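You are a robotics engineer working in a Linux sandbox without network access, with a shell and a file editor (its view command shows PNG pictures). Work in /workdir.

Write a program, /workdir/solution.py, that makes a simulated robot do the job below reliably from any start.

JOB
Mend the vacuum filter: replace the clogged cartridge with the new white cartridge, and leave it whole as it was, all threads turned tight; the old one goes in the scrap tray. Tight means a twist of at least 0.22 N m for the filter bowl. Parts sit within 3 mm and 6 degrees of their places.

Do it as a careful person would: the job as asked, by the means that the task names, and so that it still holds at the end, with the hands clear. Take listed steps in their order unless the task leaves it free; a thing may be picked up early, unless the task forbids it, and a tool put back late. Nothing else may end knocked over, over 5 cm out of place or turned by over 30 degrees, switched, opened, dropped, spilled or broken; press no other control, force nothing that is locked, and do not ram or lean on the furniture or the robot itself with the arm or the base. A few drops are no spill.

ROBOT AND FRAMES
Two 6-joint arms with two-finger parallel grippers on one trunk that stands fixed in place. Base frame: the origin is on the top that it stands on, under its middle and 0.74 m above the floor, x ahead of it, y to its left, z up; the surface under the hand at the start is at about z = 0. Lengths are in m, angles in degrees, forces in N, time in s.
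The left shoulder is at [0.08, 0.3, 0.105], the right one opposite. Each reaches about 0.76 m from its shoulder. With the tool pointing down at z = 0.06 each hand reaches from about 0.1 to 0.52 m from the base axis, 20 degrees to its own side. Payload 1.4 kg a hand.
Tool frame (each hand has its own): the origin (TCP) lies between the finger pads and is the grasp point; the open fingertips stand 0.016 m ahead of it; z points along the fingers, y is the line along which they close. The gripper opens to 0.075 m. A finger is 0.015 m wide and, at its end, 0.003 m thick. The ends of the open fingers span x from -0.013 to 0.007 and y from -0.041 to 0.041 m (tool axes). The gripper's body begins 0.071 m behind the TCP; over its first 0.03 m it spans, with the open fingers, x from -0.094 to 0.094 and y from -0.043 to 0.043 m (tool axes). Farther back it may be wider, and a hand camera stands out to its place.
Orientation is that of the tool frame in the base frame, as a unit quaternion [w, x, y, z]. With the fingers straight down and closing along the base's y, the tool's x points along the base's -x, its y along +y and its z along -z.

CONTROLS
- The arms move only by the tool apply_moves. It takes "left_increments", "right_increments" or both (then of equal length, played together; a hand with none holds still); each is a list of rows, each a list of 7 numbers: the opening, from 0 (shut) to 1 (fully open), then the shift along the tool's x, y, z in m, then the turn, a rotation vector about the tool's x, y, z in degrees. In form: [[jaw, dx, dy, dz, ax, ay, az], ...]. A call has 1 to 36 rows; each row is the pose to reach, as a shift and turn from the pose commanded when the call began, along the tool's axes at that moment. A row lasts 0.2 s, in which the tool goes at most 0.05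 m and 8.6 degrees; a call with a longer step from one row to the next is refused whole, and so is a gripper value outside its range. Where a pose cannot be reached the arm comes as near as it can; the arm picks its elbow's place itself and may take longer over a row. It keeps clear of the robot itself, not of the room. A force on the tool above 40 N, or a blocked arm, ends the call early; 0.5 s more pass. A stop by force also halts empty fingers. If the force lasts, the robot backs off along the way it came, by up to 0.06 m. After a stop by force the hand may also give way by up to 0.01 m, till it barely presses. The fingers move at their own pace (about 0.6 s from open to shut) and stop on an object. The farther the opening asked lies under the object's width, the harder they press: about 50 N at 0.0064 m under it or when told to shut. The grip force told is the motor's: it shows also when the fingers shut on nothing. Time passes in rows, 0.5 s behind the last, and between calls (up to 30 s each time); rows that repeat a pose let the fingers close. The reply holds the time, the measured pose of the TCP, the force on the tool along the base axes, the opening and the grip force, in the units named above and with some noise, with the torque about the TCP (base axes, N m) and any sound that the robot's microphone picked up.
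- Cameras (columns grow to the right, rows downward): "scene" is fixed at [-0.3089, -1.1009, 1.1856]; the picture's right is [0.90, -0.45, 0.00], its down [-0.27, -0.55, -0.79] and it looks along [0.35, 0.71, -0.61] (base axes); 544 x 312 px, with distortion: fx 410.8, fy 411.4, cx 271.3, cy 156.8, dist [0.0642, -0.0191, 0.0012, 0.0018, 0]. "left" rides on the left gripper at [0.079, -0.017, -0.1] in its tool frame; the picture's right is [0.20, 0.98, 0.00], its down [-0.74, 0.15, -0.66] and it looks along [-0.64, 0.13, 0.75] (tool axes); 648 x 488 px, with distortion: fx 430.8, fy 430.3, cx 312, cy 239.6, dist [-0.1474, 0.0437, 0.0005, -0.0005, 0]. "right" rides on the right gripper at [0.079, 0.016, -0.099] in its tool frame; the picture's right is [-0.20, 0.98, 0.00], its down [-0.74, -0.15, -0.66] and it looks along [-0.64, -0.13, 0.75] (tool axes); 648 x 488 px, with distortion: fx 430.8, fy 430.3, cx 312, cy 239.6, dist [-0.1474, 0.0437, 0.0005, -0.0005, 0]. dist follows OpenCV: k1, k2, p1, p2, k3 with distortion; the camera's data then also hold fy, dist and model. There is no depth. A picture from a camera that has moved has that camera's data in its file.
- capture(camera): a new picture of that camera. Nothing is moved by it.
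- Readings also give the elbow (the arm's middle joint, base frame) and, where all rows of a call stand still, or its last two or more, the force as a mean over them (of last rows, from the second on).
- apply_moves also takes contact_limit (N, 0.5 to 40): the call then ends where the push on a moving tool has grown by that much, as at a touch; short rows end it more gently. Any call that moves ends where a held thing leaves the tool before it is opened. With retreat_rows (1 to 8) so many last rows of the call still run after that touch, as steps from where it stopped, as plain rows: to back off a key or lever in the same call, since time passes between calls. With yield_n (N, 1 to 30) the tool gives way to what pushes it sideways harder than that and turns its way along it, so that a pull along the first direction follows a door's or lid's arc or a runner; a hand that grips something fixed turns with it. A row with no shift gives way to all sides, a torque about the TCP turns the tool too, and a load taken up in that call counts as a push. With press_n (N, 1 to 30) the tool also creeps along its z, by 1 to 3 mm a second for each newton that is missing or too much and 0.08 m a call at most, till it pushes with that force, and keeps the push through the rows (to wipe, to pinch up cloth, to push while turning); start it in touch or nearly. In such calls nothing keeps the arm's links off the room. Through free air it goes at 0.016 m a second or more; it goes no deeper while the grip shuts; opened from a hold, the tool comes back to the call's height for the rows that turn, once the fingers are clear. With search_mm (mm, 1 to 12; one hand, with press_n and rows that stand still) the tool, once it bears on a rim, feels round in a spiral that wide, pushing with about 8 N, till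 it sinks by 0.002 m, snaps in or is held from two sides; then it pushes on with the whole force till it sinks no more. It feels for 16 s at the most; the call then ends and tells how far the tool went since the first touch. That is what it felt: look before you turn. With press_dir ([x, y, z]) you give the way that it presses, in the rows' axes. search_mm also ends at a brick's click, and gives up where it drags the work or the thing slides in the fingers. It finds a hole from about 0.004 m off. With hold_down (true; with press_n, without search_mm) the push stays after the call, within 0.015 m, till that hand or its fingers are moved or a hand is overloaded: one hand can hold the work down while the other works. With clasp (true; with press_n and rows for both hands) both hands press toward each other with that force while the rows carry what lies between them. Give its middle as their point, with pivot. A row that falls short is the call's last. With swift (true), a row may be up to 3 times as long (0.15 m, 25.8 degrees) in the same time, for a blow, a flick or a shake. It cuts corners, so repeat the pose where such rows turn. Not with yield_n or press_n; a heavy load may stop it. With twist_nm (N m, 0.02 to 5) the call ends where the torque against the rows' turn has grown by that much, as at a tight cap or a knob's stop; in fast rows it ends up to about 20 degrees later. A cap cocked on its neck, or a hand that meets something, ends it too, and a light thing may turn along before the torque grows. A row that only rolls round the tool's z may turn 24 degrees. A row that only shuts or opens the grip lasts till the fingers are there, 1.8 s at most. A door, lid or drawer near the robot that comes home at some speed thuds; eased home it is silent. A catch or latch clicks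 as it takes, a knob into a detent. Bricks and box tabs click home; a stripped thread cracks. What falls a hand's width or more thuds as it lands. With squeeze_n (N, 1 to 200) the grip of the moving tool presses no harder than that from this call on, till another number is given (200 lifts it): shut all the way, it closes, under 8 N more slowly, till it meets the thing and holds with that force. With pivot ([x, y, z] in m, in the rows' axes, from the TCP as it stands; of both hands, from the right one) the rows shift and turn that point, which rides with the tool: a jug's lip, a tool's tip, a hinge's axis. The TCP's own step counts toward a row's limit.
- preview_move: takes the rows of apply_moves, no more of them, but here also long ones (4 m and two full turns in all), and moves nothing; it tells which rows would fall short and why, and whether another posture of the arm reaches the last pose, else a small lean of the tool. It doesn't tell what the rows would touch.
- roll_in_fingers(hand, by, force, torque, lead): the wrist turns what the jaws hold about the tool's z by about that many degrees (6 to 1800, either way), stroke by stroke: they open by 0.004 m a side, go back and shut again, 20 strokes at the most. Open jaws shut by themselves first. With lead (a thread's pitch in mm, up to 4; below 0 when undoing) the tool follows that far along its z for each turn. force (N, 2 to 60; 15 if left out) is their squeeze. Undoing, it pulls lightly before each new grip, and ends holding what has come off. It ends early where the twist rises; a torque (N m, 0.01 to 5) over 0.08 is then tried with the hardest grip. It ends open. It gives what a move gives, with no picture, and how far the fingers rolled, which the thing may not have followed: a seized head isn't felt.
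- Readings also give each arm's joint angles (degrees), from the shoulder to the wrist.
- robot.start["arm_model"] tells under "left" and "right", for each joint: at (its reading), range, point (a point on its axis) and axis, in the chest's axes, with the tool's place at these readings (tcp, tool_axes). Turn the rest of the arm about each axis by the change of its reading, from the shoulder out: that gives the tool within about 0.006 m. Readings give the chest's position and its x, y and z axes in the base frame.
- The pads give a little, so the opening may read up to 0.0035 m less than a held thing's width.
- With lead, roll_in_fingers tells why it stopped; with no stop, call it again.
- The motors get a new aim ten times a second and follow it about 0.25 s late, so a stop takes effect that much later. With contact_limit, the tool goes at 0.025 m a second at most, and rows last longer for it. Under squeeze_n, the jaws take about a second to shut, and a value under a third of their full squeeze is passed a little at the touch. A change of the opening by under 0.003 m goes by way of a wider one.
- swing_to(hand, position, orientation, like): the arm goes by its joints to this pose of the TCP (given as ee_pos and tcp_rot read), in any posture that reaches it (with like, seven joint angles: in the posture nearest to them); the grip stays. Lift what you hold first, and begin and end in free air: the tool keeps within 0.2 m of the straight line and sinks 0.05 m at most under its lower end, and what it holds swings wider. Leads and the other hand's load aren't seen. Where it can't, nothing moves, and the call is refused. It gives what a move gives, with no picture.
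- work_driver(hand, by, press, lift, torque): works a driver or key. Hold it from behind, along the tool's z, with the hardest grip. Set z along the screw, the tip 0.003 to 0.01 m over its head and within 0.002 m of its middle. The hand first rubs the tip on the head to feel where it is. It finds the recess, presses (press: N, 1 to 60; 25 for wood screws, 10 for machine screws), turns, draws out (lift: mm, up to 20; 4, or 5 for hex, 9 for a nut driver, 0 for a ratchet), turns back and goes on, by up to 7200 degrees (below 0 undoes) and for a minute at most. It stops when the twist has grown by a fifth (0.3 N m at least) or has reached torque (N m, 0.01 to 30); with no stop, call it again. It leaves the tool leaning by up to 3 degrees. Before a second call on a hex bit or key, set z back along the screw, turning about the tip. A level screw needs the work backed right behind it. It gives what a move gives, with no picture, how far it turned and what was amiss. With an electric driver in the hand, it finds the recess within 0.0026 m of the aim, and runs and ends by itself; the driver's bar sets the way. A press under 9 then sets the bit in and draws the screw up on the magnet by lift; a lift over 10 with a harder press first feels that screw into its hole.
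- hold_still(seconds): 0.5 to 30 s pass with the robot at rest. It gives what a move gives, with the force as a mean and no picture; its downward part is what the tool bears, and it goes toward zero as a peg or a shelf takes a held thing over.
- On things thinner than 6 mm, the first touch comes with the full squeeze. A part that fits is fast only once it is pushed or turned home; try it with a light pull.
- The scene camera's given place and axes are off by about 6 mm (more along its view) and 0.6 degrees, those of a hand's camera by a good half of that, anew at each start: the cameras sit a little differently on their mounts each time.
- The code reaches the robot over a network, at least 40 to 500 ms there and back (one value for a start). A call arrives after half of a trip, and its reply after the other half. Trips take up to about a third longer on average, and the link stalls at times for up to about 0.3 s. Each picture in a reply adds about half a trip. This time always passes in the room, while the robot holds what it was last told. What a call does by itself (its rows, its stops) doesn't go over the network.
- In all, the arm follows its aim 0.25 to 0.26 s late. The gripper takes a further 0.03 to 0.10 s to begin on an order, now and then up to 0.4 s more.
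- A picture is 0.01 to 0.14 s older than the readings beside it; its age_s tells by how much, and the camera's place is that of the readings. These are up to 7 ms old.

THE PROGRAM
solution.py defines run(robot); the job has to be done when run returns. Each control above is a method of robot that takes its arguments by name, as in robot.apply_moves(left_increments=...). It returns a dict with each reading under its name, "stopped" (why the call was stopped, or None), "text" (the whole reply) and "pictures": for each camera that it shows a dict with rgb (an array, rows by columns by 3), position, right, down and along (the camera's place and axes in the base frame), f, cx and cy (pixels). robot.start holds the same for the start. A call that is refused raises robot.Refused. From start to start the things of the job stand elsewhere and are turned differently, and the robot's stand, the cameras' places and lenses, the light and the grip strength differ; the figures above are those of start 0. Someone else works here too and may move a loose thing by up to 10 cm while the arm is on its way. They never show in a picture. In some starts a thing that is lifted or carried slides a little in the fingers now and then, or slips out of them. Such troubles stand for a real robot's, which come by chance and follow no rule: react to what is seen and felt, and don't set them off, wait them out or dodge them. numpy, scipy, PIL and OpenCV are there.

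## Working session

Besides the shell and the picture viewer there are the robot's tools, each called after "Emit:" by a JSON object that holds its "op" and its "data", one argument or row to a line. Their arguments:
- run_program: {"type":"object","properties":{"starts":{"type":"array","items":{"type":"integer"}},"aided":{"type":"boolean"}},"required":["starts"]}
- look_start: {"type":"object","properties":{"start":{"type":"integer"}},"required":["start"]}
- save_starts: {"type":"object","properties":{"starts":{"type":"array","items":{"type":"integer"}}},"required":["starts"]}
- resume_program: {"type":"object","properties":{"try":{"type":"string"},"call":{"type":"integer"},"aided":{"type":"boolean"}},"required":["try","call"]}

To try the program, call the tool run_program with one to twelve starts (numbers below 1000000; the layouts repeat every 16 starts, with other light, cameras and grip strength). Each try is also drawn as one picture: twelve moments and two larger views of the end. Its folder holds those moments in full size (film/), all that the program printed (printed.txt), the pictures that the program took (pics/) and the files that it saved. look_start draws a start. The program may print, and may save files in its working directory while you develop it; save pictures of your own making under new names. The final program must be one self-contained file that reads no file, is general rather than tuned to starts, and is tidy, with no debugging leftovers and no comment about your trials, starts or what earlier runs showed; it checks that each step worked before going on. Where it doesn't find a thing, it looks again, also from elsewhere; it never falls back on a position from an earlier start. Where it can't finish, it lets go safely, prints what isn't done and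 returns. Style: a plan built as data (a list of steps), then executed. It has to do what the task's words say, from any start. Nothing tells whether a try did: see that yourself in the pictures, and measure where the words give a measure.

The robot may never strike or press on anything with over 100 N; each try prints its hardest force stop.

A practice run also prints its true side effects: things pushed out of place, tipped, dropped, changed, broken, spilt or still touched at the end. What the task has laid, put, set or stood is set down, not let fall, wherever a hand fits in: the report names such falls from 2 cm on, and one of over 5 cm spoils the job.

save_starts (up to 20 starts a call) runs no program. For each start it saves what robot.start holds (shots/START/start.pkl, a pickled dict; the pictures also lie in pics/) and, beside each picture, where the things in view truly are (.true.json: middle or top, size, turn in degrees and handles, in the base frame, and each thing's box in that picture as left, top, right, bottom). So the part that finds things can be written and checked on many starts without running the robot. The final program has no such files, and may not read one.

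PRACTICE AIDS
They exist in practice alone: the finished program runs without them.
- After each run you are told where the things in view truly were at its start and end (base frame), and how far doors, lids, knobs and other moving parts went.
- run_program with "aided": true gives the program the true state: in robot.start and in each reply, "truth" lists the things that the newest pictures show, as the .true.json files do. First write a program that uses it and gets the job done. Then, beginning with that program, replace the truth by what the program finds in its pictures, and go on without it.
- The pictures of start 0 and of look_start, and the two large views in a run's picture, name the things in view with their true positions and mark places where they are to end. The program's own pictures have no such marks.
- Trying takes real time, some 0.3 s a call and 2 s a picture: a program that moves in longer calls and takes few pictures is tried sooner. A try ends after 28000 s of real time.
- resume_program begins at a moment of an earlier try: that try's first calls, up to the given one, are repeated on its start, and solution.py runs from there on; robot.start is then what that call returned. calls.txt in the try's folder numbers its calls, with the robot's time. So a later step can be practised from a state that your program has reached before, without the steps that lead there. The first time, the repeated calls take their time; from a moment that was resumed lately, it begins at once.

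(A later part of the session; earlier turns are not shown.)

```bash
cd /workdir && cat src/20_vision.py
```

```text
# --------------------------------------------------------------------------------------------------------- vision

Match = namedtuple("Match", "pose share count")


def merit_of(match):
    return match.share * match.count


def ramp(values, low, high):
    return np.clip((values - low) / (high - low), 0, 1).astype(np.float32)


def camera_pose(shot):
    return pose(nearest_rotation(np.array([shot["right"], shot["down"], shot["along"]], float).T), shot["position"])


class Picture:
    """A picture, its colours weighed against the green of the bench, and where its camera is taken to be."""

    def __init__(self, shot, camera):
        self.camera = camera
        self.focus = np.array([shot["f"], shot.get("fy", shot["f"])], float)
        self.middle = np.array([shot["cx"], shot["cy"]], float)
        self.distortion = np.array(shot.get("dist", np.zeros(5)), float)
        rgb = cv2.GaussianBlur(np.asarray(shot["rgb"], np.float32), (0, 0), 0.7) + 4
        red, green, blue = cv2.split(np.log(cv2.GaussianBlur(rgb, (0, 0), 0.8)))
        hue, warmth = green - (red + blue) / 2, red - blue
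        bench = (hue > 0.08) & (hue < 0.3) & (abs(warmth) < 0.4) & (rgb[..., 1] > 60)
        if bench.sum() < 200:
            raise Trouble("the bench is not in the picture")
        hue, warmth = hue / np.median(hue[bench]), warmth - np.median(warmth[bench])
        red, green, blue = cv2.split(rgb / np.median(rgb[bench], axis=0) * np.float32([0.96, 1.08, 0.96]))
        light = (red + green + blue) / 3
        plain = ramp(abs(warmth), 0.45, 0.25)
        grey = plain * ramp(hue, 0.65, 0.4) * ramp(hue, -1.5, -0.8)
        near = np.ones((5, 5), np.uint8)
        self.maps = {"light": light, "green": (green - (red + blue) / 2) / 0.12,
                     "blue": (blue - red) / 0.8, "red": (red - green) / 0.7}
        self.classes = {"bench": plain * ramp(hue, 0.6, 0.8) * ramp(light, 0.3, 0.45),
                        "grey": grey,
                        "haze": plain * ramp(hue, 0.85, 0.7) * ramp(light, 0.55, 0.7),
                        "dark": plain * ramp(light, 0.75, 0.55),
                        "pale": cv2.dilate(grey * ramp(light, 0.6, 0.85), near),
                        "blue": cv2.dilate(ramp(warmth, -0.4, -0.7), near),
                        "red": ramp(warmth, 0.4, 0.7) * ramp(hue, -0.8, -1.6),
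                        "brown": cv2.dilate(ramp(warmth, 0.4, 0.7) * ramp(hue, -0.5, 0.2), near)}
        self.hidden = np.zeros_like(light)

    def project(self, points):
        """Pixels of points that are given in the camera's frame."""
        flat = points[..., :2] / np.maximum(points[..., 2:], 1e-3)
        x, y = flat[..., :1], flat[..., 1:]
        k1, k2, p1, p2, k3 = self.distortion
        r2 = np.minimum(x * x + y * y, 1.5)
        skew = np.concatenate([2 * p1 * x * y + p2 * 2 * x * x + p2 * r2, 2 * p2 * x * y + p1 * 2 * y * y + p1 * r2], -1)
        return (flat * (1 + r2 * (k1 + r2 * (k2 + r2 * k3))) + np.clip(skew, -0.1, 0.1)) * self.focus + self.middle

    def pixels(self, points):
        return self.project(carried(inv(self.camera), points))

    @staticmethod
    def read(image, pixels):
        """The image's values at these pixels, NaN outside it."""
        flat = np.clip(pixels, -1e4, 1e4).reshape(-1, 2).astype(np.float32)
        rows = np.resize(flat, (len(flat) // 1000 + 1, 1000, 2))
        values = cv2.remap(image, rows, None, cv2.INTER_LINEAR, borderMode=cv2.BORDER_CONSTANT, borderValue=np.nan)
        return values.ravel()[:len(flat)].reshape(pixels.shape[:-1])

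    def share(self, colour, points):
        """How much of a colour class shows at these points (base frame); NaN where they are out of sight."""
        pixels = self.pixels(points)
        return np.where(self.read(self.hidden, pixels) < 0.5, self.read(self.classes[colour], pixels), np.nan)

    def outline(self, view, corners):
        """Points along a convex part's outline, their pixels and the outward normals there."""
        inside = carried(view, corners)
        flat = inside[:, :2] / np.maximum(inside[:, 2:], 1e-3) * self.focus
        hull = cv2.convexHull(flat.astype(np.float32), returnPoints=False)[:, 0]
        hull = np.r_[hull, hull[0]]
        length = np.r_[0, np.cumsum(norm(np.diff(flat[hull], axis=0), axis=1))]
        count = int(np.clip(length[-1] / 4, 16, 300))
        at = (np.arange(count) + 0.5) * length[-1] / count
        points = np.column_stack([np.interp(at, length, column) for column in corners[hull].T])
        pixels = self.project(carried(view, points))
        along = np.roll(pixels, -1, axis=0) - np.roll(pixels, 1, axis=0)
        return points, pixels, along[:, ::-1] * [1, -1] / np.maximum(norm(along, axis=1, keepdims=True), 1e-9)

    def cover(self, view, parts, margin=0):
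        """A mask of where the parts show."""
        mask = np.zeros(self.hidden.shape, np.uint8)
        for part in parts:
            pixels = np.clip(self.outline(view, part.corners)[1], -3000, 3000)
            cv2.fillPoly(mask, [np.round(pixels * 8).astype(np.int32)], 1, shift=3)
        return cv2.dilate(mask, np.ones((2 * margin + 1,) * 2, np.uint8)).astype(np.float32)

    def nearest_edges(self, pixels, normals, cues, reach):
        """How far out along each normal the cues' edge lies; NaN where there is none."""
        at = np.arange(-reach - 1.5, reach + 1.6, 0.5)
        sideways = normals[:, ::-1] * [1.2, -1.2]
        grid = (pixels[:, None] + normals[:, None] * at[:, None])[None] + np.array([-1, 0, 1])[:, None, None, None] \
            * sideways[None, :, None]
        strength = 0
        for channel, step in cues:
            profile = self.read(self.maps[channel], grid).mean(axis=0)
            strength = np.maximum(strength, np.nan_to_num(profile[:, 4:] - profile[:, :-4]) / step)
        at, before, peak, after = at[3:-3], strength[:, :-2], strength[:, 1:-1], strength[:, 2:]
        merit = np.sqrt(peak) * (peak > 1) * (peak >= before) * (peak >= after) / (1 + (at / reach) ** 2)
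        best = np.arange(len(pixels)), merit.argmax(axis=1)
        shift = 0.25 * (before[best] - after[best]) / np.minimum(before[best] - 2 * peak[best] + after[best], -1e-6)
        return np.where(merit[best] > 0, at[best[1]] + shift, np.nan)

    def edge_points(self, view, parts, reach, masked):
        """Outline points that should be in sight, with their pixels, normals and distances to the picture's edges."""
        cover = self.cover(view, parts)
        rows = []
        for part in (part for part in parts if part.cues):
            points, pixels, normals = self.outline(view, part.corners)
            keep = self.read(self.hidden * masked, pixels + 3 * normals) + self.read(self.hidden * masked, pixels) < 0.1
            if part.seen == "clear":
                keep &= self.read(cover, pixels + 2 * normals) + self.read(cover, pixels + 4 * normals) < 0.4
            elif part.seen != "all":
                lower = ((self.project(carried(view, points - 0.002 * UP)) - pixels) * normals).sum(axis=1)
                keep &= lower > 1.5 if part.seen == "near" else lower < -1.5
            points, pixels, normals = points[keep], pixels[keep], normals[keep]
            rows.append((points, pixels, normals, self.nearest_edges(pixels, normals, part.cues, reach)))
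        return [np.concatenate(column) for column in zip(*rows)]

    def fit(self, parts, guess, doubt, reach=12, masked=True):
        """Move a shape from its guessed pose (base frame) till its outline lies on the picture's edges.

        `doubt` holds how far the guess may be off: three shifts and three turns, along the shape's own axes.
        """
        start, change = inv(self.camera) @ guess, np.zeros(6)

        def view_at(values):
            return start @ pose(turn(values[3:]), values[:3])

        for reach in np.maximum(reach * np.array([1, 0.8, 0.55, 0.35, 0.25, 0.15, 0.1, 0.1]), 2.5).round():
            points, pixels, normals, offsets = self.edge_points(view_at(change), parts, reach, masked)
            found = np.isfinite(offsets)
            if found.sum() < 12:
                return Match(guess, 0.0, 0)
            points, normals, edges = points[found], normals[found], (pixels + normals * offsets[:, None])[found]

            def misses(values):
                return ((self.project(carried(view_at(values), points)) - edges) * normals).sum(axis=1)

            for scale in (0.5 * reach, 0.3 * reach, 0.2 * reach):
                miss = misses(change)
                slopes = np.column_stack([(misses(change + step) - miss) / 1e-5 for step in np.eye(6) * 1e-5])
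                weights = 1 / (1 + (miss / scale) ** 2) / (3 * scale) ** 2
                change -= np.linalg.solve(slopes.T * weights @ slopes + np.diag(1 / np.square(doubt)),
                                          slopes.T * weights @ miss + change / np.square(doubt))
        good = int((abs(misses(change)) < 1.2).sum())
        return Match(self.camera @ view_at(change), good / len(found), good)

    def likeness(self, shape, frames, places):
        """How well the colours at a shape's probes agree with it, for one pose shifted to each of many places."""
        score = 1.0
        for colour, probes in shape.probes:
            shown = self.share(colour, places[:, None] + carried(frames, probes))
            score = score * (0.05 + np.nansum(shown, axis=1) / (0.5 * len(probes) + 0.5 * np.isfinite(shown).sum(axis=1)))
        return score ** (1 / len(shape.probes))

    def candidates(self, shape, attitudes, near=None, within=1.0, most=4):
        """The likeliest poses of a shape that rests on the bench in one of the given attitudes."""
        x, y = np.meshgrid(np.arange(0.0, 0.62, 0.004), np.arange(-0.6, 0.7, 0.004))
        places = np.c_[x.ravel(), y.ravel(), np.zeros(x.size)]
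        if near is not None:
            places = places[norm(places[:, :2] - near[:2], axis=1) < within]
        places = places[self.share("bench", places + UP * min(shape.radius, 0.02)) < 0.7]
        if not len(places):
            return []
        scores = np.array([self.likeness(shape, attitude, places) for attitude in attitudes])
        found = []
        while len(found) < most and scores.max() > 0.3:
            which, where = np.unravel_index(scores.argmax(), scores.shape)
            found.append(pose(position=places[where]) @ attitudes[which])
            scores[:, norm(places - places[where], axis=1) < 0.02] = 0
        return found

    def find(self, shape, attitudes, near=None, within=1.0):
        """The match of a shape that rests on the bench, or None."""
        doubt = [0.01, 0.01, 0.01, 3 * DEG, 3 * DEG, 8 * DEG if len(shape.yaws) > 1 else 1e-4]
        matches = [self.fit(shape.parts, guess, doubt, 16) for guess in self.candidates(shape, attitudes, near, within)]
        matches = [match for match in matches if match.share > 0.6 and match.count > 30
                   and self.likeness(shape, match.pose, np.zeros((1, 3)))[0] > 0.48]
        return max(matches, key=merit_of, default=None)
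```

```bash
cd /workdir && cat src/25_arm.py
```

```text
# ------------------------------------------------------------------------------------------------------------ arm

FULL_OPENING = 0.075
TRAVEL_Z = 0.155
CROSSBAR_ROW = 0.84
FINGER_ROOM = 0.018
SQUEEZE_N = 30
Load = namedtuple("Load", "shape grip")


class Arm:
    """One arm. Its poses are the readings, put right by what its camera has shown."""

    def __init__(self, robot, side, seen):
        self.robot, self.side, self.seen = robot, side, seen
        model = robot.start["arm_model"][side]
        chest = pose(np.array(robot.start["chest axes"], float).T, robot.start["chest position"])
        moving = np.ptp(model["range"], axis=1) > 0
        self.axes = np.array([unit(chest[:3, :3] @ axis) for axis in np.array(model["axis"])[moving]])
        self.points = carried(chest, np.array(model["point"])[moving])
        self.limits = (np.array(model["range"]) - np.array(model["at"])[:, None])[moving].T * DEG
        self.rest = chest @ pose(nearest_rotation(np.array(model["tool_axes"]).T), model["tcp"])
        self.take(robot.start)
        self.jaw = min(1.0, self.opening / FULL_OPENING)
        self.given_mount = inv(self.measured) @ camera_pose(robot.start["pictures"][side])
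        self.mount, self.mount_merit = self.given_mount, 0
        self.slant, self.lift, self.offset = np.zeros(3), 0.0, np.zeros(3)
        self.load = None

    def take(self, reply):
        w, x, y, z = reply[f"{self.side}_tcp_rot"]
        self.measured = pose(Rotation.from_quat([x, y, z, w]).as_matrix(), reply[f"{self.side}_ee_pos"])
        self.opening = float(reply[f"{self.side}_grip_width"])
        self.force = np.array(reply[f"{self.side}_wrist_force"], float)
        self.torque = np.array(reply[f"{self.side}_torque"], float)

    @property
    def tool(self):
        rotation = turn(self.heading(self.measured) @ self.slant) @ self.measured[:3, :3]
        return pose(rotation, self.measured[:3, 3] + self.lift * UP + rotation @ self.offset)

    def as_read(self, tool):
        """What the readings will be when the tool is at a pose."""
        position = tool[:3, 3] - self.lift * UP - tool[:3, :3] @ self.offset
        return pose(turn(self.heading(pose(position=position)) @ -self.slant) @ tool[:3, :3], position)

    def heading(self, tool):
        x, y, _ = tool[:3, 3] - self.points[0]
        return turn(np.arctan2(y, x) * UP)

    def place_of(self, tool):
        """A pose as seen from the arm's foot: bearing, distance, height, lean (sideways, inward) and roll."""
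        x, y, _ = tool[:3, 3] - self.points[0]
        bearing = np.arctan2(y, x)
        local = turn(-bearing * UP) @ tool[:3, :3]
        lean = swing(-UP, local[:, 2])
        return np.r_[bearing, np.hypot(x, y), tool[2, 3], lean[:2], turn_of(turn(-lean) @ local @ DOWN)[2]]

    def pose_at(self, place):
        heading = turn(place[0] * UP)
        return pose(heading @ turn([*place[3:5], 0]) @ turn(place[5] * UP) @ DOWN,
                    heading @ [place[1], 0, place[2]] + self.points[0] * [1, 1, 0])

    def posture(self, position, roll=0.0, lean=0.0):
        """The pose at a position with the fingers down, leaning outward and rolled from the arm's heading."""
        return self.pose_at([*self.place_of(pose(DOWN, position))[:3], 0, -lean, roll])

    def reaches(self, tool, margin=2 * DEG):
        """Whether the joints can bring the tool to a pose with some room to spare."""
        target = self.as_read(tool)
        place, joints = self.place_of(target), np.zeros(len(self.axes))
        joints[0], joints[-1] = place[0] * self.axes[0, 2], place[5] * self.axes[-1, 2]
        for _ in range(25):
            frame, axes, points = np.eye(4), [], []
            for axis, point, angle in zip(self.axes, self.points, joints):
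                axes.append(frame[:3, :3] @ axis)
                points.append(carried(frame, point))
                rotation = turn(axis * angle)
                frame = frame @ pose(rotation, point - rotation @ point)
            frame = frame @ self.rest
            miss = np.r_[(target - frame)[:3, 3], 0.2 * turn_of(target[:3, :3] @ frame[:3, :3].T)]
            if norm(miss) < 3e-4:
                return True
            slopes = np.c_[np.cross(axes, frame[:3, 3] - points), 0.2 * np.array(axes)].T
            step = np.linalg.solve(slopes.T @ slopes + 1e-4 * np.eye(len(joints)), slopes.T @ miss)
            joints = np.clip(joints + step / max(1, norm(step) / 0.6), self.limits[0] + margin, self.limits[1] - margin)
        return False

    def play(self, poses, **options):
        """Run through poses, one a row. Returns why the robot stopped early, if it did."""
        origin, poses = self.measured, [self.as_read(each) for each in poses]
        while poses:
            rows = []
            while poses and len(rows) < 36 and norm(turn_of(inv(origin) @ poses[0])) < 170 * DEG:
                last = poses.pop(0)
                rows.append([self.jaw, *(inv(origin) @ last)[:3, 3], *(turn_of(inv(origin) @ last) / DEG)])
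            try:
                reply = self.robot.apply_moves(**{f"{self.side}_increments": np.array(rows).tolist()}, **options)
            except self.robot.Refused as refusal:
                raise Trouble(f"a move was refused: {refusal}") from refusal
            self.take(reply)
            if self.load is not None and self.opening < 2 * self.load.shape.radius - 0.006:
                raise Trouble(f"the {self.unload().name} has slipped out of the fingers")
            if reply["stopped"]:
                return reply["stopped"]
            origin = last
        return None

    def move(self, target, step=0.02, turn_step=7 * DEG, **options):
        """Go to a pose, swinging round the arm's foot."""
        start, end = self.place_of(self.tool), self.place_of(target)
        span = end - start
        length = norm([span[0] * max(start[1], end[1]), span[1], span[2]])
        angle = np.hypot(span[0] + span[5], norm(span[3:5]) + abs(span[0]) * norm(start[3:5]))
        count = int(np.ceil(max(length / step, angle / turn_step, 0.1)))
        paces = np.r_[0.4, np.ones(count - 1), 0.6] if count > 2 else np.ones(count)
        return self.play([self.pose_at(start + span * share) for share in np.cumsum(paces) / paces.sum()], **options)

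    def go(self, target, within=0.003, step=0.02, **options):
        """Move through free air till the pose is reached."""
        for _ in range(4):
            miss = inv(self.tool) @ target
            distance = norm(miss[:3, 3]) + 0.04 * norm(turn_of(miss))
            if distance < within:
                return
            aim = target if distance > 0.003 else self.tool @ pose(turn(turn_of(miss)), 0.6 * miss[:3, 3])
            stopped = self.move(aim, step, **options)
            if stopped:
                raise Trouble(f"the {self.side} hand was stopped on its way: {stopped}")

    def eased(self, tool, most_lean, pivot=None):
        """The pose, leant outward about a point no farther than the arm needs in order to reach it."""
        pivot = tool[:3, 3] if pivot is None else pivot
        across = np.cross(unit((pivot - self.points[0]) * [1, 1, 0]), UP)
        for lean in np.arange(0, most_lean + 1e-6, DEG):
            leaning = pose(turn(across * lean), pivot - turn(across * lean) @ pivot) @ tool
            if self.reaches(leaning, DEG):
                return leaning
        raise Trouble(f"the {self.side} arm does not reach that far")

    def over(self, target):
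        """The pose at travelling height over another one."""
        place = self.place_of(target)
        return self.eased(self.pose_at([place[0], place[1], TRAVEL_Z, 0, 0, place[5]]), 45 * DEG)

    def rise(self):
        if self.tool[2, 3] < TRAVEL_Z - 0.008:
            self.go(self.over(self.tool), 0.008)

    def travel(self, target, within=0.003):
        """Go up, across and down to a pose."""
        if norm((target - self.tool)[:2, 3]) > 0.015 or norm(turn_of(inv(self.tool) @ target)) > 20 * DEG:
            self.rise()
            if target[2, 3] < TRAVEL_Z - 0.015:
                self.go(self.over(target), 0.01)
        self.go(target, within)

    def set_jaw(self, opening, **options):
        self.jaw = min(1.0, opening / FULL_OPENING)
        self.play([self.tool], **options)

    def unload(self):
        """Note where the load has left the hand. Returns its shape."""
        (shape, grip), self.load = self.load, None
        self.seen[shape.name] = Placed(shape, self.tool @ grip)
        return shape

    def viewpoint(self, point):
        """A pose at travelling height from which the camera sees a point clear of the fingers."""
        for ahead, lean, roll in product((0.5, 0.3), range(0, 31, 6), (0, 35, -35, 70, -70, 100, -100)):
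            sight = np.array([-ahead, -self.mount[1, 3] * 4, 1.0])
            tool = self.posture([point[0], point[1], TRAVEL_Z], roll * DEG, lean * DEG)
            for _ in range(5):
                eye, ray = (tool @ self.mount)[:3, 3], tool[:3, :3] @ sight
                miss = point - eye - ray * (point[2] - eye[2]) / ray[2]
                tool = self.posture(tool[:3, 3] + 0.8 * miss, roll * DEG, lean * DEG)
            if norm(miss) < 0.015 and self.place_of(tool)[1] > 0.11 and self.reaches(tool):
                return tool
        return None

    def look(self):
        """Take a picture; find in it the camera's seat by the fingers, or how the load sits in them."""
        shot = self.robot.capture(camera=self.side)["pictures"][self.side]
        self.measured = camera_pose(shot) @ inv(self.given_mount)
        picture, fingers = Picture(shot, self.given_mount), finger_parts(self.opening)
        picture.hidden[int(CROSSBAR_ROW * len(picture.hidden)):] = 1
        if self.load is None:
            match = picture.fit(fingers, np.eye(4), [0.004] * 3 + [0.6 * DEG] * 3, 25)
            if merit_of(match) > self.mount_merit:
                self.mount, self.mount_merit = inv(match.pose) @ self.given_mount, merit_of(match)
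        picture.camera = self.tool @ self.mount
        picture.hidden = np.maximum(picture.hidden, picture.cover(inv(self.mount), fingers, 3))
        if self.load is not None:
            self.measure_load(picture)
            picture.hidden = np.maximum(picture.hidden,
                                        picture.cover(inv(self.mount) @ self.load.grip, self.load.shape.parts, 3))
        return picture

    def measure_load(self, picture):
        """Find how the load sits in the fingers, in which it may have slid down."""
        shape, grip = self.load
        doubt = [0.004, 0.0007, 0.004, 1 * DEG, 4 * DEG, 1e-4]
        best = max((picture.fit(shape.parts, raised(self.tool @ grip, -slide), doubt, 12, masked=False)
                    for slide in (0.0, 0.005, 0.01, 0.015)), key=merit_of)
        self.load = Load(shape, inv(self.tool) @ best.pose)

    def level(self, picture, found):
        """Put the readings right by a shape that is known to rest on the bench. Returns its pose."""
        tcp = self.tool[:3, 3]
        rotation = turn(swing(found[:3, 2], UP))
        change = pose(rotation, tcp - rotation @ tcp)
        lift = -(change @ found)[2, 3]
        self.slant = self.slant + self.heading(self.tool).T @ turn_of(rotation)
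        self.lift += lift
        picture.camera = raised(change, lift) @ picture.camera
        return raised(change, lift) @ found

    def holding(self, grip, foot, roll):
        """The tool's pose that has a shape, gripped so, upright on a point."""
        plumb = self.posture(foot, roll)
        rotation = turn(swing((plumb @ grip)[:3, 2], UP)) @ plumb[:3, :3]
        return pose(rotation, foot - rotation @ grip[:3, 3])

    def lower(self, target, force, slack=0.003):
        """Go to a pose gently; a touch on the way ends it. Tells whether the pose was reached."""
        for _ in range(3):
            if not self.move(target, 0.004, contact_limit=force) or norm((target - self.tool)[:3, 3]) < slack:
                return True
        return False

    def shut_on(self, shape, grip):
        self.set_jaw(0, squeeze_n=SQUEEZE_N)
        if abs(self.opening - 2 * shape.radius + 0.0015) > 0.004:
            self.set_jaw(2 * shape.radius + FINGER_ROOM)
            raise Trouble(f"the fingers did not close on the {shape.name}")
        self.load = Load(shape, grip)

    def let_go(self):
        self.set_jaw(2 * self.unload().radius + FINGER_ROOM)
```

```bash
cd /workdir && cat src/30_lookout.py src/40_handling.py
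```

```text
# -------------------------------------------------------------------------------------------------------- looking

LOOKOUTS = [(0.28, 0.16), (0.24, 0.0), (0.27, 0.34), (0.38, 0.05), (0.17, 0.12), (0.3, -0.15), (0.15, -0.08),
            (0.4, 0.25), (0.42, -0.12), (0.2, -0.25), (0.2, 0.42), (0.16, 0.24)]


class Lookout:
    """Finds the things with the hands' cameras and remembers where each was last seen."""

    def __init__(self, robot):
        self.seen = {}
        self.arms = [Arm(robot, "left", self.seen), Arm(robot, "right", self.seen)]
        self.arm = self.main = self.arms[0]
        self.picture = None

    @property
    def axis(self):
        return self.seen[HEAD.name].pose[:3, 3]

    def use(self, arm):
        """Change hands; the one that has been at work goes back to its own side."""
        if arm is not self.arm:
            self.arm.rise()
            self.arm.go(self.arm.over(self.arm.pose_at([0, 0.24, 0, 0, 0, 0])), 0.01, 0.03)
            self.arm = arm

    def look_at(self, point):
        """Take a picture of a point on the bench; False if no hand can."""
        for arm in [self.arm] + [arm for arm in self.arms if arm is not self.arm and self.arm.load is None]:
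            viewpoint = arm.viewpoint(np.r_[point[:2], 0.02])
            if viewpoint is not None:
                self.use(arm)
                arm.travel(viewpoint, 0.01)
                self.picture = arm.look()
                return True
        return False

    def spot(self, thing):
        """Whether the last picture shows a thing on the bench, whichever way it rests."""
        for shape in RESTING[thing.name]:
            match = self.picture.find(shape, [spun(yaw * DEG) for yaw in shape.yaws])
            if match is not None:
                self.seen[thing.name] = Placed(shape, match.pose)
                return True
        return False

    def search(self, thing):
        """Find a thing on the bench, beginning where it was last seen."""
        points = list(LOOKOUTS)
        if thing.name in self.seen:
            last = self.seen[thing.name].pose[:2, 3]
            points = [last] + sorted(points, key=lambda point: norm(point - last))
        for point in points:
            if self.look_at(point):
                for other in (WHITE, TRAY):
                    if other is not thing and other.name not in self.seen:
                        self.spot(other)
                if self.spot(thing):
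                    return self.seen[thing.name]
        raise Trouble(f"the {thing.name} is nowhere to be seen")

    def follow(self, thing, screens=()):
        """Take a picture from here and put a thing's place and the arm's readings right by it; False if it is gone."""
        self.picture = self.arm.look()
        shape, last = self.seen[thing.name]
        doubt = [0.004, 0.004, 0.003, 1.2 * DEG, 1.2 * DEG, 2 * DEG if len(shape.yaws) > 1 else 1e-4]
        match = self.picture.fit(shape.parts + list(screens), last, doubt, 14)
        if match.share < 0.6 or match.count < 40:
            match = self.picture.find(shape, [pose(last[:3, :3])], last[:3, 3], 0.03)
        if match is not None:
            self.seen[thing.name] = Placed(shape, self.arm.level(self.picture, match.pose))
        return match is not None

    def see_head(self):
        if not self.follow(HEAD, [Part(cylinder(BOWL.radius, SEAT_Z, BOWL_Z + BOWL.height))]):
            raise Trouble("the filter cannot be made out")

    def height_on_filter(self, thing):
        """How high a thing's foot was last seen on the filter; None if it is not there."""
        foot = self.seen[thing.name].pose[:3, 3] if thing.name in self.seen else np.zeros(3)
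        return foot[2] if foot[2] > 0.03 and norm((foot - self.axis)[:2]) < 0.012 else None

    def match_on_filter(self, thing, heights):
        """The best match of a thing on the filter in the last picture, or None if its colours are not there."""
        doubt = [0.001, 0.001, 0.003, 1.5 * DEG, 1.5 * DEG, 1e-4]
        match = max((self.picture.fit(thing.parts, pose(position=self.axis + height * UP), doubt, 8)
                     for height in heights), key=merit_of)
        colour, probes = thing.probes[thing is not BOWL]
        shown = np.nan_to_num(self.picture.share(colour, carried(match.pose, probes))).mean()
        return match if match.share > 0.35 and match.count > 50 and shown > 0.25 else None

    def survey(self):
        """Look at the filter and note what is on it. A cartridge under the bowl stays as it was last seen."""
        self.use(self.main)
        viewpoint = self.arm.viewpoint(self.axis + 0.02 * UP)
        if viewpoint is None:
            raise Trouble("the filter is out of reach")
        self.arm.travel(viewpoint, 0.005)
        self.see_head()
        for thing, heights in ((BOWL, (BOWL_Z, BOWL_Z + 0.006)), (CLOGGED, (SEAT_Z,)), (WHITE, (SEAT_Z,))):
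            match = self.match_on_filter(thing, heights)
            if match is not None:
                self.seen[thing.name] = Placed(thing, match.pose)
                if thing is BOWL:
                    return
            elif self.height_on_filter(thing) is not None:
                self.seen[thing.name] = Placed(thing, pose(position=self.axis))

# ------------------------------------------------------------------------------------------------------- handling

ROLLS = np.arange(-100, 101, 20) * DEG
HOVER = 0.032
SLANTED = 45 * DEG


def grip_on(shape, lean=0.0):
    """Where a shape's foot lies in the tool frame when it is gripped from above, or from a side at a lean."""
    on_side = len(shape.yaws) > 1
    tcp = [0.01 * (lean > 0), 0, max(shape.radius, 0.025)] if on_side else [0, 0, max(shape.height - 0.032, 0.03)]
    return inv(pose(turn([0, lean, 0]) @ DOWN, tcp))


class Handling(Lookout):
    """Picks things up from the bench and sets them down."""

    def hindrance(self, arm, tool, shape, grip):
        """How little room the open hand has round a shape at a pose; infinite where the arm does not get there."""
        above = raised(tool, shape.height + HOVER - tool[2, 3])
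        place = arm.place_of(above)
        if not (arm.reaches(tool) and (arm.reaches(above) or arm.reaches(arm.pose_at(place - [0, 0, 0, 0, 8 * DEG, 0])))):
            return np.inf
        hand = carried(tool, hand_points(2 * shape.radius + FINGER_ROOM))
        gap = min([gap_to(placed, hand) for name, placed in self.seen.items() if name != shape.name], default=1.0)
        low = hand[hand[:, 2] < 0.045]
        own = self.picture.cover(inv(self.picture.camera) @ tool @ grip, shape.parts, 3)
        free = np.where(self.picture.read(own, self.picture.pixels(low)) > 0.5, np.nan, self.picture.share("bench", low))
        return 1 - np.nan_to_num(free, nan=0.85).mean() + 40 * max(0.0, 0.012 - gap) + 0.03 * abs(place[5])

    def best_grasp(self, arm, thing, lean):
        """The hindrance, the tool's pose and the grip of an arm's easiest grasp on a thing where it was last seen."""
        shape, found = self.seen[thing.name]
        grip = grip_on(shape, lean)
        if len(shape.yaws) == 1:
            frames = [arm.posture(found[:3, 3] * [1, 1, 0], roll) @ pose(DOWN) for roll in np.r_[ROLLS, -140 * DEG, np.pi]]
        else:
            yaw = np.arctan2(found[1, 0], found[0, 0])
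            ends = (0,) if thing is BOWL else (0, np.pi)
            frames = [pose(position=found[:3, 3] * [1, 1, 0]) @ spun(yaw + end) for end in ends]
        grips = [grip] if shape is thing else [grip, spun(np.pi) @ grip]
        grasps = [(frame @ inv(grip), grip) for frame, grip in product(frames, grips)]
        return min(((self.hindrance(arm, tool, shape, grip), tool, grip) for tool, grip in grasps), key=lambda g: g[0])

    def take(self, thing, tool, grip):
        """Go down round a thing, guided by the camera, grip it and lift it."""
        arm, shape = self.arm, self.seen[thing.name].shape
        self.seen[thing.name] = Placed(shape, tool @ grip)
        arm.set_jaw(2 * shape.radius + FINGER_ROOM)
        arm.travel(arm.eased(raised(tool, shape.height + HOVER - tool[2, 3]), 20 * DEG))
        for _ in range(5):
            if not self.follow(thing):
                raise Trouble(f"the {thing.name} is no longer where it was")
            found = self.seen[thing.name].pose
            target = arm.eased(found @ inv(grip), 6 * DEG)
            if norm((inv(arm.tool) @ target)[:3, 3] * [1, 1, 0.6]) < 0.002:
                break
            if arm.tool[2, 3] > shape.height + 0.016:
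                arm.go(arm.eased(raised(target, shape.height + 0.02 - target[2, 3]), 12 * DEG), 0.002)
            if not arm.lower(target, 12):
                raise Trouble(f"something is in the way of the fingers beside the {thing.name}")
        else:
            raise Trouble(f"the fingers do not get round the {thing.name}")
        arm.shut_on(shape, pose(position=[0, -(inv(arm.tool) @ found)[1, 3], 0]) @ inv(arm.tool) @ found)
        arm.go(arm.eased(raised(arm.tool, 0.04), 12 * DEG), 0.01, 0.01)
        self.picture = arm.look()

    def pick_up(self, thing, upright=True):
        """Get a thing from the bench into the main hand; it is first brought nearer or stood up where it must be."""
        other = next(arm for arm in self.arms if arm is not self.main)
        for _ in range(7):
            shape = self.search(thing).shape
            ways = RESTING[thing.name]
            fallen = upright and shape is not thing
            for arm, lean, most in [(self.main, SLANTED, 0.4)] * fallen + [(self.main, 0.0, 99), (other, 0.0, 99)]:
                hindrance, tool, grip = self.best_grasp(arm, thing, lean)
                if hindrance < most:
                    break
            else:
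                raise Trouble(f"the {thing.name} is out of reach")
            if arm is not self.arm:
                self.use(arm)
                continue
            self.take(thing, tool, grip)
            if arm is self.main and not fallen:
                return
            if lean:
                righted = ways[[way is shape for way in ways].index(True) - 1]
                arm.load = Load(righted, arm.load.grip @ shape.body @ inv(righted.body))
            self.set_aside()
            self.use(self.main)
        raise Trouble(f"the {thing.name} cannot be got hold of")

    def best_roll(self, foot, rolls=ROLLS):
        """The hindrance and the roll with which the load is most easily set down on a point."""
        arm, (shape, grip) = self.arm, self.arm.load
        return min((self.hindrance(arm, arm.holding(grip, foot, roll), shape, grip), roll) for roll in rolls)

    def hover(self, foot, roll):
        self.arm.travel(self.arm.eased(raised(self.arm.holding(self.arm.load.grip, foot, roll), 0.05), 20 * DEG))

    def set_down(self, foot, roll):
        """Lower the load from over a point till it stands there, let go and draw the hand up."""
        arm = self.arm
        target = arm.holding(arm.load.grip, foot, roll)
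        arm.go(arm.eased(raised(target, 0.014), 8 * DEG, foot), step=0.01)
        if not arm.lower(arm.eased(raised(target, -0.007), 6 * DEG, foot), 9, 0.011):
            raise Trouble(f"something is in the way under the {arm.load.shape.name}")
        clear = arm.load.shape.height + HOVER + foot[2]
        arm.let_go()
        arm.go(arm.eased(raised(arm.tool, clear - arm.tool[2, 3]), 20 * DEG), 0.008)

    def free_places(self):
        """Places that the last picture shows to be clear all round, the best first."""
        x, y = np.meshgrid(np.arange(0.15, 0.4, 0.02), np.arange(-0.15, 0.3, 0.02))
        places = np.c_[x.ravel(), y.ravel(), np.zeros(x.size)]
        for arm in {self.arm, self.main}:
            distance = norm((places - arm.points[0])[:, :2], axis=1)
            places = places[(distance > 0.17) & (distance < (0.36 if self.arm is self.main else 0.41))]
        around = np.vstack([circle(radius, 0.0, int(500 * radius)) for radius in np.arange(0.006, 0.06, 0.008)])
        taken = np.nan_to_num(1 - self.picture.share("bench", places[:, None] + around), nan=0.03).mean(axis=1)
        cost = taken + 0.02 * norm(places - self.axis, axis=1)
        for name, placed in self.seen.items():
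            if name != self.arm.load.shape.name:
                cost += 0.6 * np.maximum(0.15 - norm((places - placed.pose[:3, 3])[:, :2], axis=1), 0)
        return [places[index] for index in cost.argsort()[:6] if taken[index] < 0.022]

    def set_aside(self):
        """Set the load down on a free place. A thing on its side is laid across the arm, where it can be stood up."""
        shape = self.arm.load.shape
        rolls = ROLLS if len(shape.yaws) == 1 or tilt_of(self.arm.load.grip @ pose(DOWN)) > SLANTED / 2 else ROLLS[[1, -2]]
        for point in [(0.2, 0.04), (0.28, -0.04), (0.2, -0.08)] + [(0.3, 0.1), (0.28, 0.24)] * (self.arm is self.main):
            for place in self.free_places() if self.look_at(point) else []:
                hindrance, roll = self.best_roll(place, rolls)
                if hindrance < 0.4:
                    self.hover(place, roll)
                    self.picture = self.arm.look()
                    return self.set_down(place, roll)
        raise Trouble("there is no free place on the bench")
```

```bash
cd /workdir && cat src/50_job.py; cat dev/hooks.py
```

```text
# ------------------------------------------------------------------------------------------------------------ job

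STROKE = 160 * DEG
# Twists as the wrist reads them, its own friction of up to about 0.15 N m included.
TIGHT_NM, HOME_NM = 0.4, 0.6


class Job(Handling):
    """The work on the filter. Each step goes by what was last seen, so that it can be taken again."""

    felt_tight = False

    def on_axis(self, grip, height, roll=0.0):
        """The tool's pose that has a thing, gripped so, on the filter's axis with its foot at a height."""
        foot = self.axis + height * UP
        return self.arm.eased(self.arm.holding(grip, foot, roll), 12 * DEG, foot)

    def load_height(self):
        return (self.arm.tool @ self.arm.load.grip)[2, 3]

    def roll(self):
        return self.arm.place_of(self.arm.tool)[5]

    def straddle(self, thing, height):
        """Bring the open fingers down round a thing on the filter."""
        arm, grip = self.arm, grip_on(thing)
        arm.set_jaw(2 * thing.radius + FINGER_ROOM)
        arm.travel(self.on_axis(grip, height + thing.height + 0.026 - grip[2, 3]))
        self.see_head()
        if not arm.lower(self.on_axis(grip, height), 12):
            raise Trouble(f"something is in the way of the fingers beside the {thing.name}")
        self.see_head()

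    def grip_on_filter(self, thing, height, roll=0.0):
        """Shut the fingers that straddle a thing on the filter."""
        arm, grip = self.arm, grip_on(thing)
        arm.go(self.on_axis(grip, height, roll), 0.0015)
        arm.shut_on(thing, grip)
        sitting = carried(inv(arm.tool), self.axis + height * UP)
        arm.load = Load(thing, pose(DOWN, sitting * [1, 0, 1]))

    def centre_wrist(self, height):
        """Find how far the fingers stand off the wrist's axis, from where the filter seems to be at three rolls."""
        arm, rows, places = self.arm, [], []
        for roll in (0, 55, -50):
            if roll:
                arm.go(self.on_axis(grip_on(BOWL), height, roll * DEG))
                self.see_head()
            rows.append(np.c_[np.eye(2), -arm.tool[:2, :2]])
            places.append(self.axis[:2])
        solution = np.linalg.lstsq(np.vstack(rows), np.concatenate(places), rcond=None)[0]
        self.seen[HEAD.name].pose[:2, 3] = solution[:2]
        arm.offset[:2] += solution[2:]

    def lift_off(self, height):
        """Draw the load up along the filter's axis till its foot is at a height."""
        arm = self.arm
        if not arm.lower(self.on_axis(arm.load.grip, height, self.roll()), 15):
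            raise Trouble(f"the {arm.load.shape.name} does not come off")

    def unscrew(self):
        """Turn the straddled bowl back, stroke by stroke, till a light pull lifts it."""
        arm, height = self.arm, BOWL_Z + 0.003
        for _ in range(14):
            self.grip_on_filter(BOWL, height, -STROKE / 2)
            arm.move(self.on_axis(arm.load.grip, height + PITCH * STROKE / (2 * np.pi), STROKE / 2), turn_step=8 * DEG)
            before = arm.tool[2, 3]
            arm.move(raised(arm.tool, 0.005), 0.003)
            if arm.tool[2, 3] - before > 0.003 and arm.force[2] > -12:
                return
            arm.let_go()
        raise Trouble("the bowl does not come free")

    def line_up(self, heights, within):
        """Bring the load down over the filter through these heights till the camera shows it on the axis."""
        arm = self.arm
        for height in heights:
            self.see_head()
            foot = arm.tool @ arm.load.grip
            if norm((foot[:3, 3] - self.axis)[:2]) < within and tilt_of(foot) < 1.5 * DEG and foot[2, 3] < heights[0] + 0.002:
                return
            arm.move(self.on_axis(arm.load.grip, height), 0.004, contact_limit=12)

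    def fit_over(self, top, rest, within):
        """Lower the load over the top of a spigot or boss till it rests at a height; it is lifted again if it catches."""
        arm = self.arm
        for _ in range(5):
            self.line_up(top + np.array([0.007, 0.005, 0.004, 0.003]), within)
            arm.lower(self.on_axis(arm.load.grip, rest - 0.006), 9, 0.008)
            self.see_head()
            if self.load_height() < rest + 0.0025:
                return
            arm.move(self.on_axis(arm.load.grip, top + 0.012), 0.004)
        raise Trouble(f"the {arm.load.shape.name} does not go on")

    def bring_over_filter(self, thing, height):
        self.pick_up(thing)
        self.arm.rise()
        self.arm.travel(self.on_axis(self.arm.load.grip, height))

    def proves_tight(self):
        """Turn the held bowl on in small steps till the wrist feels the twist of a tight thread."""
        arm = self.arm
        for _ in range(16):
            arm.play([arm.tool @ spun(1.5 * DEG)] * 2)
            if arm.torque[2] > HOME_NM:
                break
        return arm.torque[2] > TIGHT_NM

    def recover(self):
        """Empty the hand safely and see how things stand."""
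        self.free_hand()
        if HEAD.name in self.seen:
            self.survey()

    def free_hand(self):
        """Leave the load on the filter if it is on already, else set it aside; then draw the hand up."""
        arm = self.arm
        if arm.load is not None:
            foot = (arm.tool @ arm.load.grip)[:3, 3]
            top = SEAT_Z + WHITE.height if arm.load.shape is BOWL else SPIGOT_Z
            if norm((foot - self.axis)[:2]) < 0.008 and foot[2] < top - 0.006:
                arm.lower(self.on_axis(arm.load.grip, BOWL_Z, self.roll()), 9, 0.02)
                arm.let_go()
            else:
                self.set_aside()
        elif arm.opening < 0.02:
            arm.rise()
            arm.set_jaw(FULL_OPENING)
        arm.rise()

    def set_down_here(self):
        arm = self.arm
        if arm.load is not None:
            arm.lower(raised(arm.tool, -self.load_height() - 0.005), 9)
            arm.let_go()
        arm.rise()

    def give_up(self):
        for way in (self.free_hand, self.set_down_here):
            try:
                return way()
            except Trouble as trouble:
                print(f"letting go: {trouble}")

    def find_filter(self):
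        self.search(HEAD)
        self.main = min(self.arms, key=lambda arm: norm(arm.points[0] - self.axis))

    def bowl_is_on(self):
        self.survey()
        return self.height_on_filter(BOWL) is not None

    def take_bowl_off(self):
        if self.height_on_filter(BOWL) is not None:
            self.straddle(BOWL, BOWL_Z + 0.003)
            self.centre_wrist(BOWL_Z + 0.003)
            self.unscrew()
            self.lift_off(SEAT_Z + WHITE.height + 0.012)
            self.set_aside()

    def bowl_is_off(self):
        return not self.bowl_is_on()

    def scrap_clogged(self):
        arm = self.main
        if self.height_on_filter(CLOGGED) is not None:
            self.straddle(CLOGGED, SEAT_Z)
            self.grip_on_filter(CLOGGED, SEAT_Z)
            self.lift_off(SPIGOT_Z + 0.015)
        elif self.clogged_is_scrapped():
            return
        else:
            self.pick_up(CLOGGED, upright=False)
        for _ in range(3):
            floor = self.search(TRAY).pose[:3, 3] * [1, 1, 0] + TRAY_FLOOR_Z * UP
            self.hover(floor, 0.0)
            if self.follow(TRAY):
                return self.set_down(self.seen[TRAY.name].pose[:3, 3] + TRAY_FLOOR_Z * UP, 0.0)
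        raise Trouble("the scrap tray is not under the hand")

    def clogged_is_scrapped(self):
        inside = np.array(list(product(np.linspace(-0.04, 0.04, 17), np.linspace(-0.04, 0.04, 17), [0.025])))
        tray = self.search(TRAY).pose
        return np.nan_to_num(1 - self.picture.share("red", carried(tray, inside))).mean() > 0.08

    def fit_white(self):
        arm = self.main
        if self.height_on_filter(WHITE) is None:
            self.bring_over_filter(WHITE, SPIGOT_Z + 0.02)
            self.fit_over(SPIGOT_Z, SEAT_Z, 0.0008)
        else:
            self.straddle(WHITE, SEAT_Z)
            self.grip_on_filter(WHITE, SEAT_Z)
        arm.lower(raised(arm.tool, -0.006), 15, 0.01)
        arm.let_go()

    def white_is_seated(self):
        self.survey()
        return abs((self.height_on_filter(WHITE) or 0.0) - SEAT_Z) < 0.002

    def put_bowl_on(self):
        arm, top = self.main, SEAT_Z + WHITE.height
        if self.height_on_filter(BOWL) is None:
            self.bring_over_filter(BOWL, top + 0.012)
            self.line_up(top + np.array([0.008, 0.006, 0.005]), 0.002)
            if not arm.lower(self.on_axis(arm.load.grip, SEAT_Z + 0.014), 10):
                raise Trouble("the bowl does not go over the cartridge")
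            self.fit_over(SEAT_Z, BOWL_Z + 0.006, 0.0008)
            arm.let_go()

    def tighten_bowl(self):
        arm, height = self.main, BOWL_Z + 0.003
        self.straddle(BOWL, height)
        if self.felt_tight and (self.height_on_filter(BOWL) or 0.0) > BOWL_Z + 0.002:
            self.felt_tight = False
            self.unscrew()
            self.lift_off(SEAT_Z + 0.012)
            self.fit_over(SEAT_Z, BOWL_Z + 0.006, 0.0008)
            arm.let_go()
        for _ in range(14):
            self.grip_on_filter(BOWL, height, STROKE / 2)
            target = self.on_axis(arm.load.grip, height - PITCH * STROKE / (2 * np.pi), -STROKE / 2)
            self.felt_tight = arm.move(target, turn_step=5 * DEG, press_n=4, twist_nm=0.3) and self.proves_tight()
            arm.let_go()
            if self.felt_tight:
                return
        raise Trouble("the bowl does not get tight")

    def bowl_is_home(self):
        self.survey()
        return abs((self.height_on_filter(BOWL) or 0.0) - BOWL_Z) < 0.002


# ----------------------------------------------------------------------------------------------------------- plan

Step = namedtuple("Step", "aim action check")
ATTEMPTS = 6
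PLAN = [Step("find the filter", Job.find_filter, Job.bowl_is_on),
        Step("unscrew the bowl and set it aside", Job.take_bowl_off, Job.bowl_is_off),
        Step("put the clogged cartridge in the scrap tray", Job.scrap_clogged, Job.clogged_is_scrapped),
        Step("fit the white cartridge", Job.fit_white, Job.white_is_seated),
        Step("set the bowl on its thread", Job.put_bowl_on, Job.bowl_is_on),
        Step("screw the bowl tight", Job.tighten_bowl, Job.bowl_is_home)]


def carry_out(job, step):
    for attempt in range(ATTEMPTS):
        try:
            if attempt:
                job.recover()
            step.action(job)
            if step.check(job):
                return True
            print(f"{step.aim}: the picture does not show it done")
        except Trouble as trouble:
            print(f"{step.aim}: {trouble}")
    return False


def run(robot):
    job = Job(robot)
    for index, step in enumerate(PLAN):
        if not carry_out(job, step):
            job.give_up()
            print("Not done: " + "; ".join(left.aim for left in PLAN[index:]))
            return
    print("The filter is mended.")

# ---- development hooks
import sys, pickle, traceback
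np.set_printoptions(precision=1, suppress=True, linewidth=220)
class Spy:
    def __init__(s, robot): s.r=robot; s.start=robot.start; s.Refused=robot.Refused; s.n=0; s.truth=robot.start.get('truth'); s.log=[]
    def _c(s,name,**k):
        s.n+=1; r=getattr(s.r,name)(**k)
        if r.get('truth'): s.truth=r['truth']
        return r
    def capture(s,**k): return s._c('capture',**k)
    def apply_moves(s,**k):
        r=s._c('apply_moves',**k); side='left' if 'left_increments' in k else 'right'; rows=k[side+'_increments']
        ex=[l for l in r['text'].split('\n') if not l.startswith(('right','chest','left','time')) and l.strip()]
        print('  #%d %s t%.0f %dr'%(s.n,side[0],r['time'],len(rows)),'j%.2f'%rows[-1][0],np.array(rows[-1][1:4])*1000,np.array(rows[-1][4:]),{a:b for a,b in k.items() if 'incr' not in a} or '','p',np.array(r[side+'_ee_pos'])*1000,'F',r[side+'_wrist_force'],'Tz',r[side+'_torque'][2],'w%.1f'%(r[side+'_grip_width']*1000),'q4 %.0f q6 %.0f'%(r[side+'_joint angles'][4],r[side+'_joint angles'][6]),' '.join(ex)[:170])
        return r
    def __getattr__(s,name): return lambda **k: s._c(name,**k)
def _true(spy,name):
    for x in spy.truth or []:
        if name in x['name'] and 'centre' in x: return (np.array(x['centre'])*1000).astype(int).tolist(),x['yaw'],x['tilt']
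_look=Arm.look; _level=Arm.level; _ml=Arm.measure_load; _fit=Picture.fit; _find=Picture.find
def look(self):
    p=_look(self); spy=self.robot
    print('  #%d look'%spy.n,self.side[0],'tool',self.tool[:3,3]*1000,*[(n[0],_true(spy,n)) for n in ('white','bowl','clog') if spy.truth and _true(spy,n)])
    spy.log.append(dict(camera=p.camera.copy(),n=spy.n,side=self.side,measured=self.measured.copy(),tool=self.tool,mount=self.mount.copy(),opening=self.opening,load=None if self.load is None else (self.load.shape.name,self.load.grip.copy(),[w is self.load.shape for w in RESTING[self.load.shape.name]].index(True)),truth=spy.truth))
    return p
def level(self,picture,found):
    r=_level(self,picture,found)
    print('     level ->',r[:3,3]*1000,'yaw %.1f'%(turn_of(r)[2]/DEG),'slant',self.slant[:2]/DEG,'lift %.1f roll %.0f'%(self.lift*1000,self.place_of(self.tool)[5]/DEG),'last fit %.2f %d'%picture.lastfit[1:])
    self.robot.log[-1].update(found=r.copy(),slant=self.slant.copy(),lift=self.lift,fit=picture.lastfit[1:])
    return r
def fit(self,*a,**k):
    self.lastfit=_fit(self,*a,**k); self.__dict__.setdefault('fits',[]).append(self.lastfit); return self.lastfit
def ml(self,picture):
    picture.fits=[]; r=_ml(self,picture); g=self.load.grip; picture.lastfit=max(picture.fits,key=merit_of)
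    print('     load',self.load.shape.name[:5],g[:3,3]*1000,turn_of(g[:3,:3]@DOWN)/DEG,'fit %.2f %d'%picture.lastfit[1:],'foot',(self.tool@g)[:3,3]*1000)
    return r
def find(self,shape,*a,**k):
    r=_find(self,shape,*a,**k)
    if r is not None: print('     found',shape.name[:6],'h%.0f'%(shape.body[2,3]*1000),r.pose[:3,3]*1000,turn_of(r.pose)/DEG,'%.2f %d'%r[1:])
    return r
Arm.look=look; Arm.level=level; Arm.measure_load=ml; Picture.fit=fit; Picture.find=find
def _wrap(cls,name,fmt):
    f=getattr(cls,name)
    def g(self,*a,**k):
        r=f(self,*a,**k); print('    ',name,fmt(self,a,r)); return r
    setattr(cls,name,g)
_wrap(Job,'match_on_filter',lambda s,a,r:(a[0].name[:5],r and '%.2f %d z%.1f'%(r.share,r.count,r.pose[2,3]*1000)))
_wrap(Job,'best_grasp',lambda s,a,r:'%s lean %.0f cost %.2f roll %.0f'%(a[0].side,a[2]/DEG,r[0],a[0].place_of(r[1])[5]/DEG))
_wrap(Job,'best_roll',lambda s,a,r:'%s cost %.2f roll %.0f'%(a[0]*1000,r[0],r[1]/DEG))
_wrap(Job,'centre_wrist',lambda s,a,r:(s.arm.offset*1000,s.axis*1000))
_co=carry_out
def carry_out(job,step):
    print(' STEP',step.aim); return _co(job,step)
_run=run
def run(robot):
    import contextlib
    spy=Spy(robot)
    with open('log.txt','w') as f, contextlib.redirect_stdout(f):
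        try: _run(spy)
        except Exception: traceback.print_exc(file=sys.stdout)
    pickle.dump(spy.log,open('log.pkl','wb'))
    print([l[:110] for l in open('log.txt').read().split('\n') if l and not l.startswith(' ')][-6:])
```

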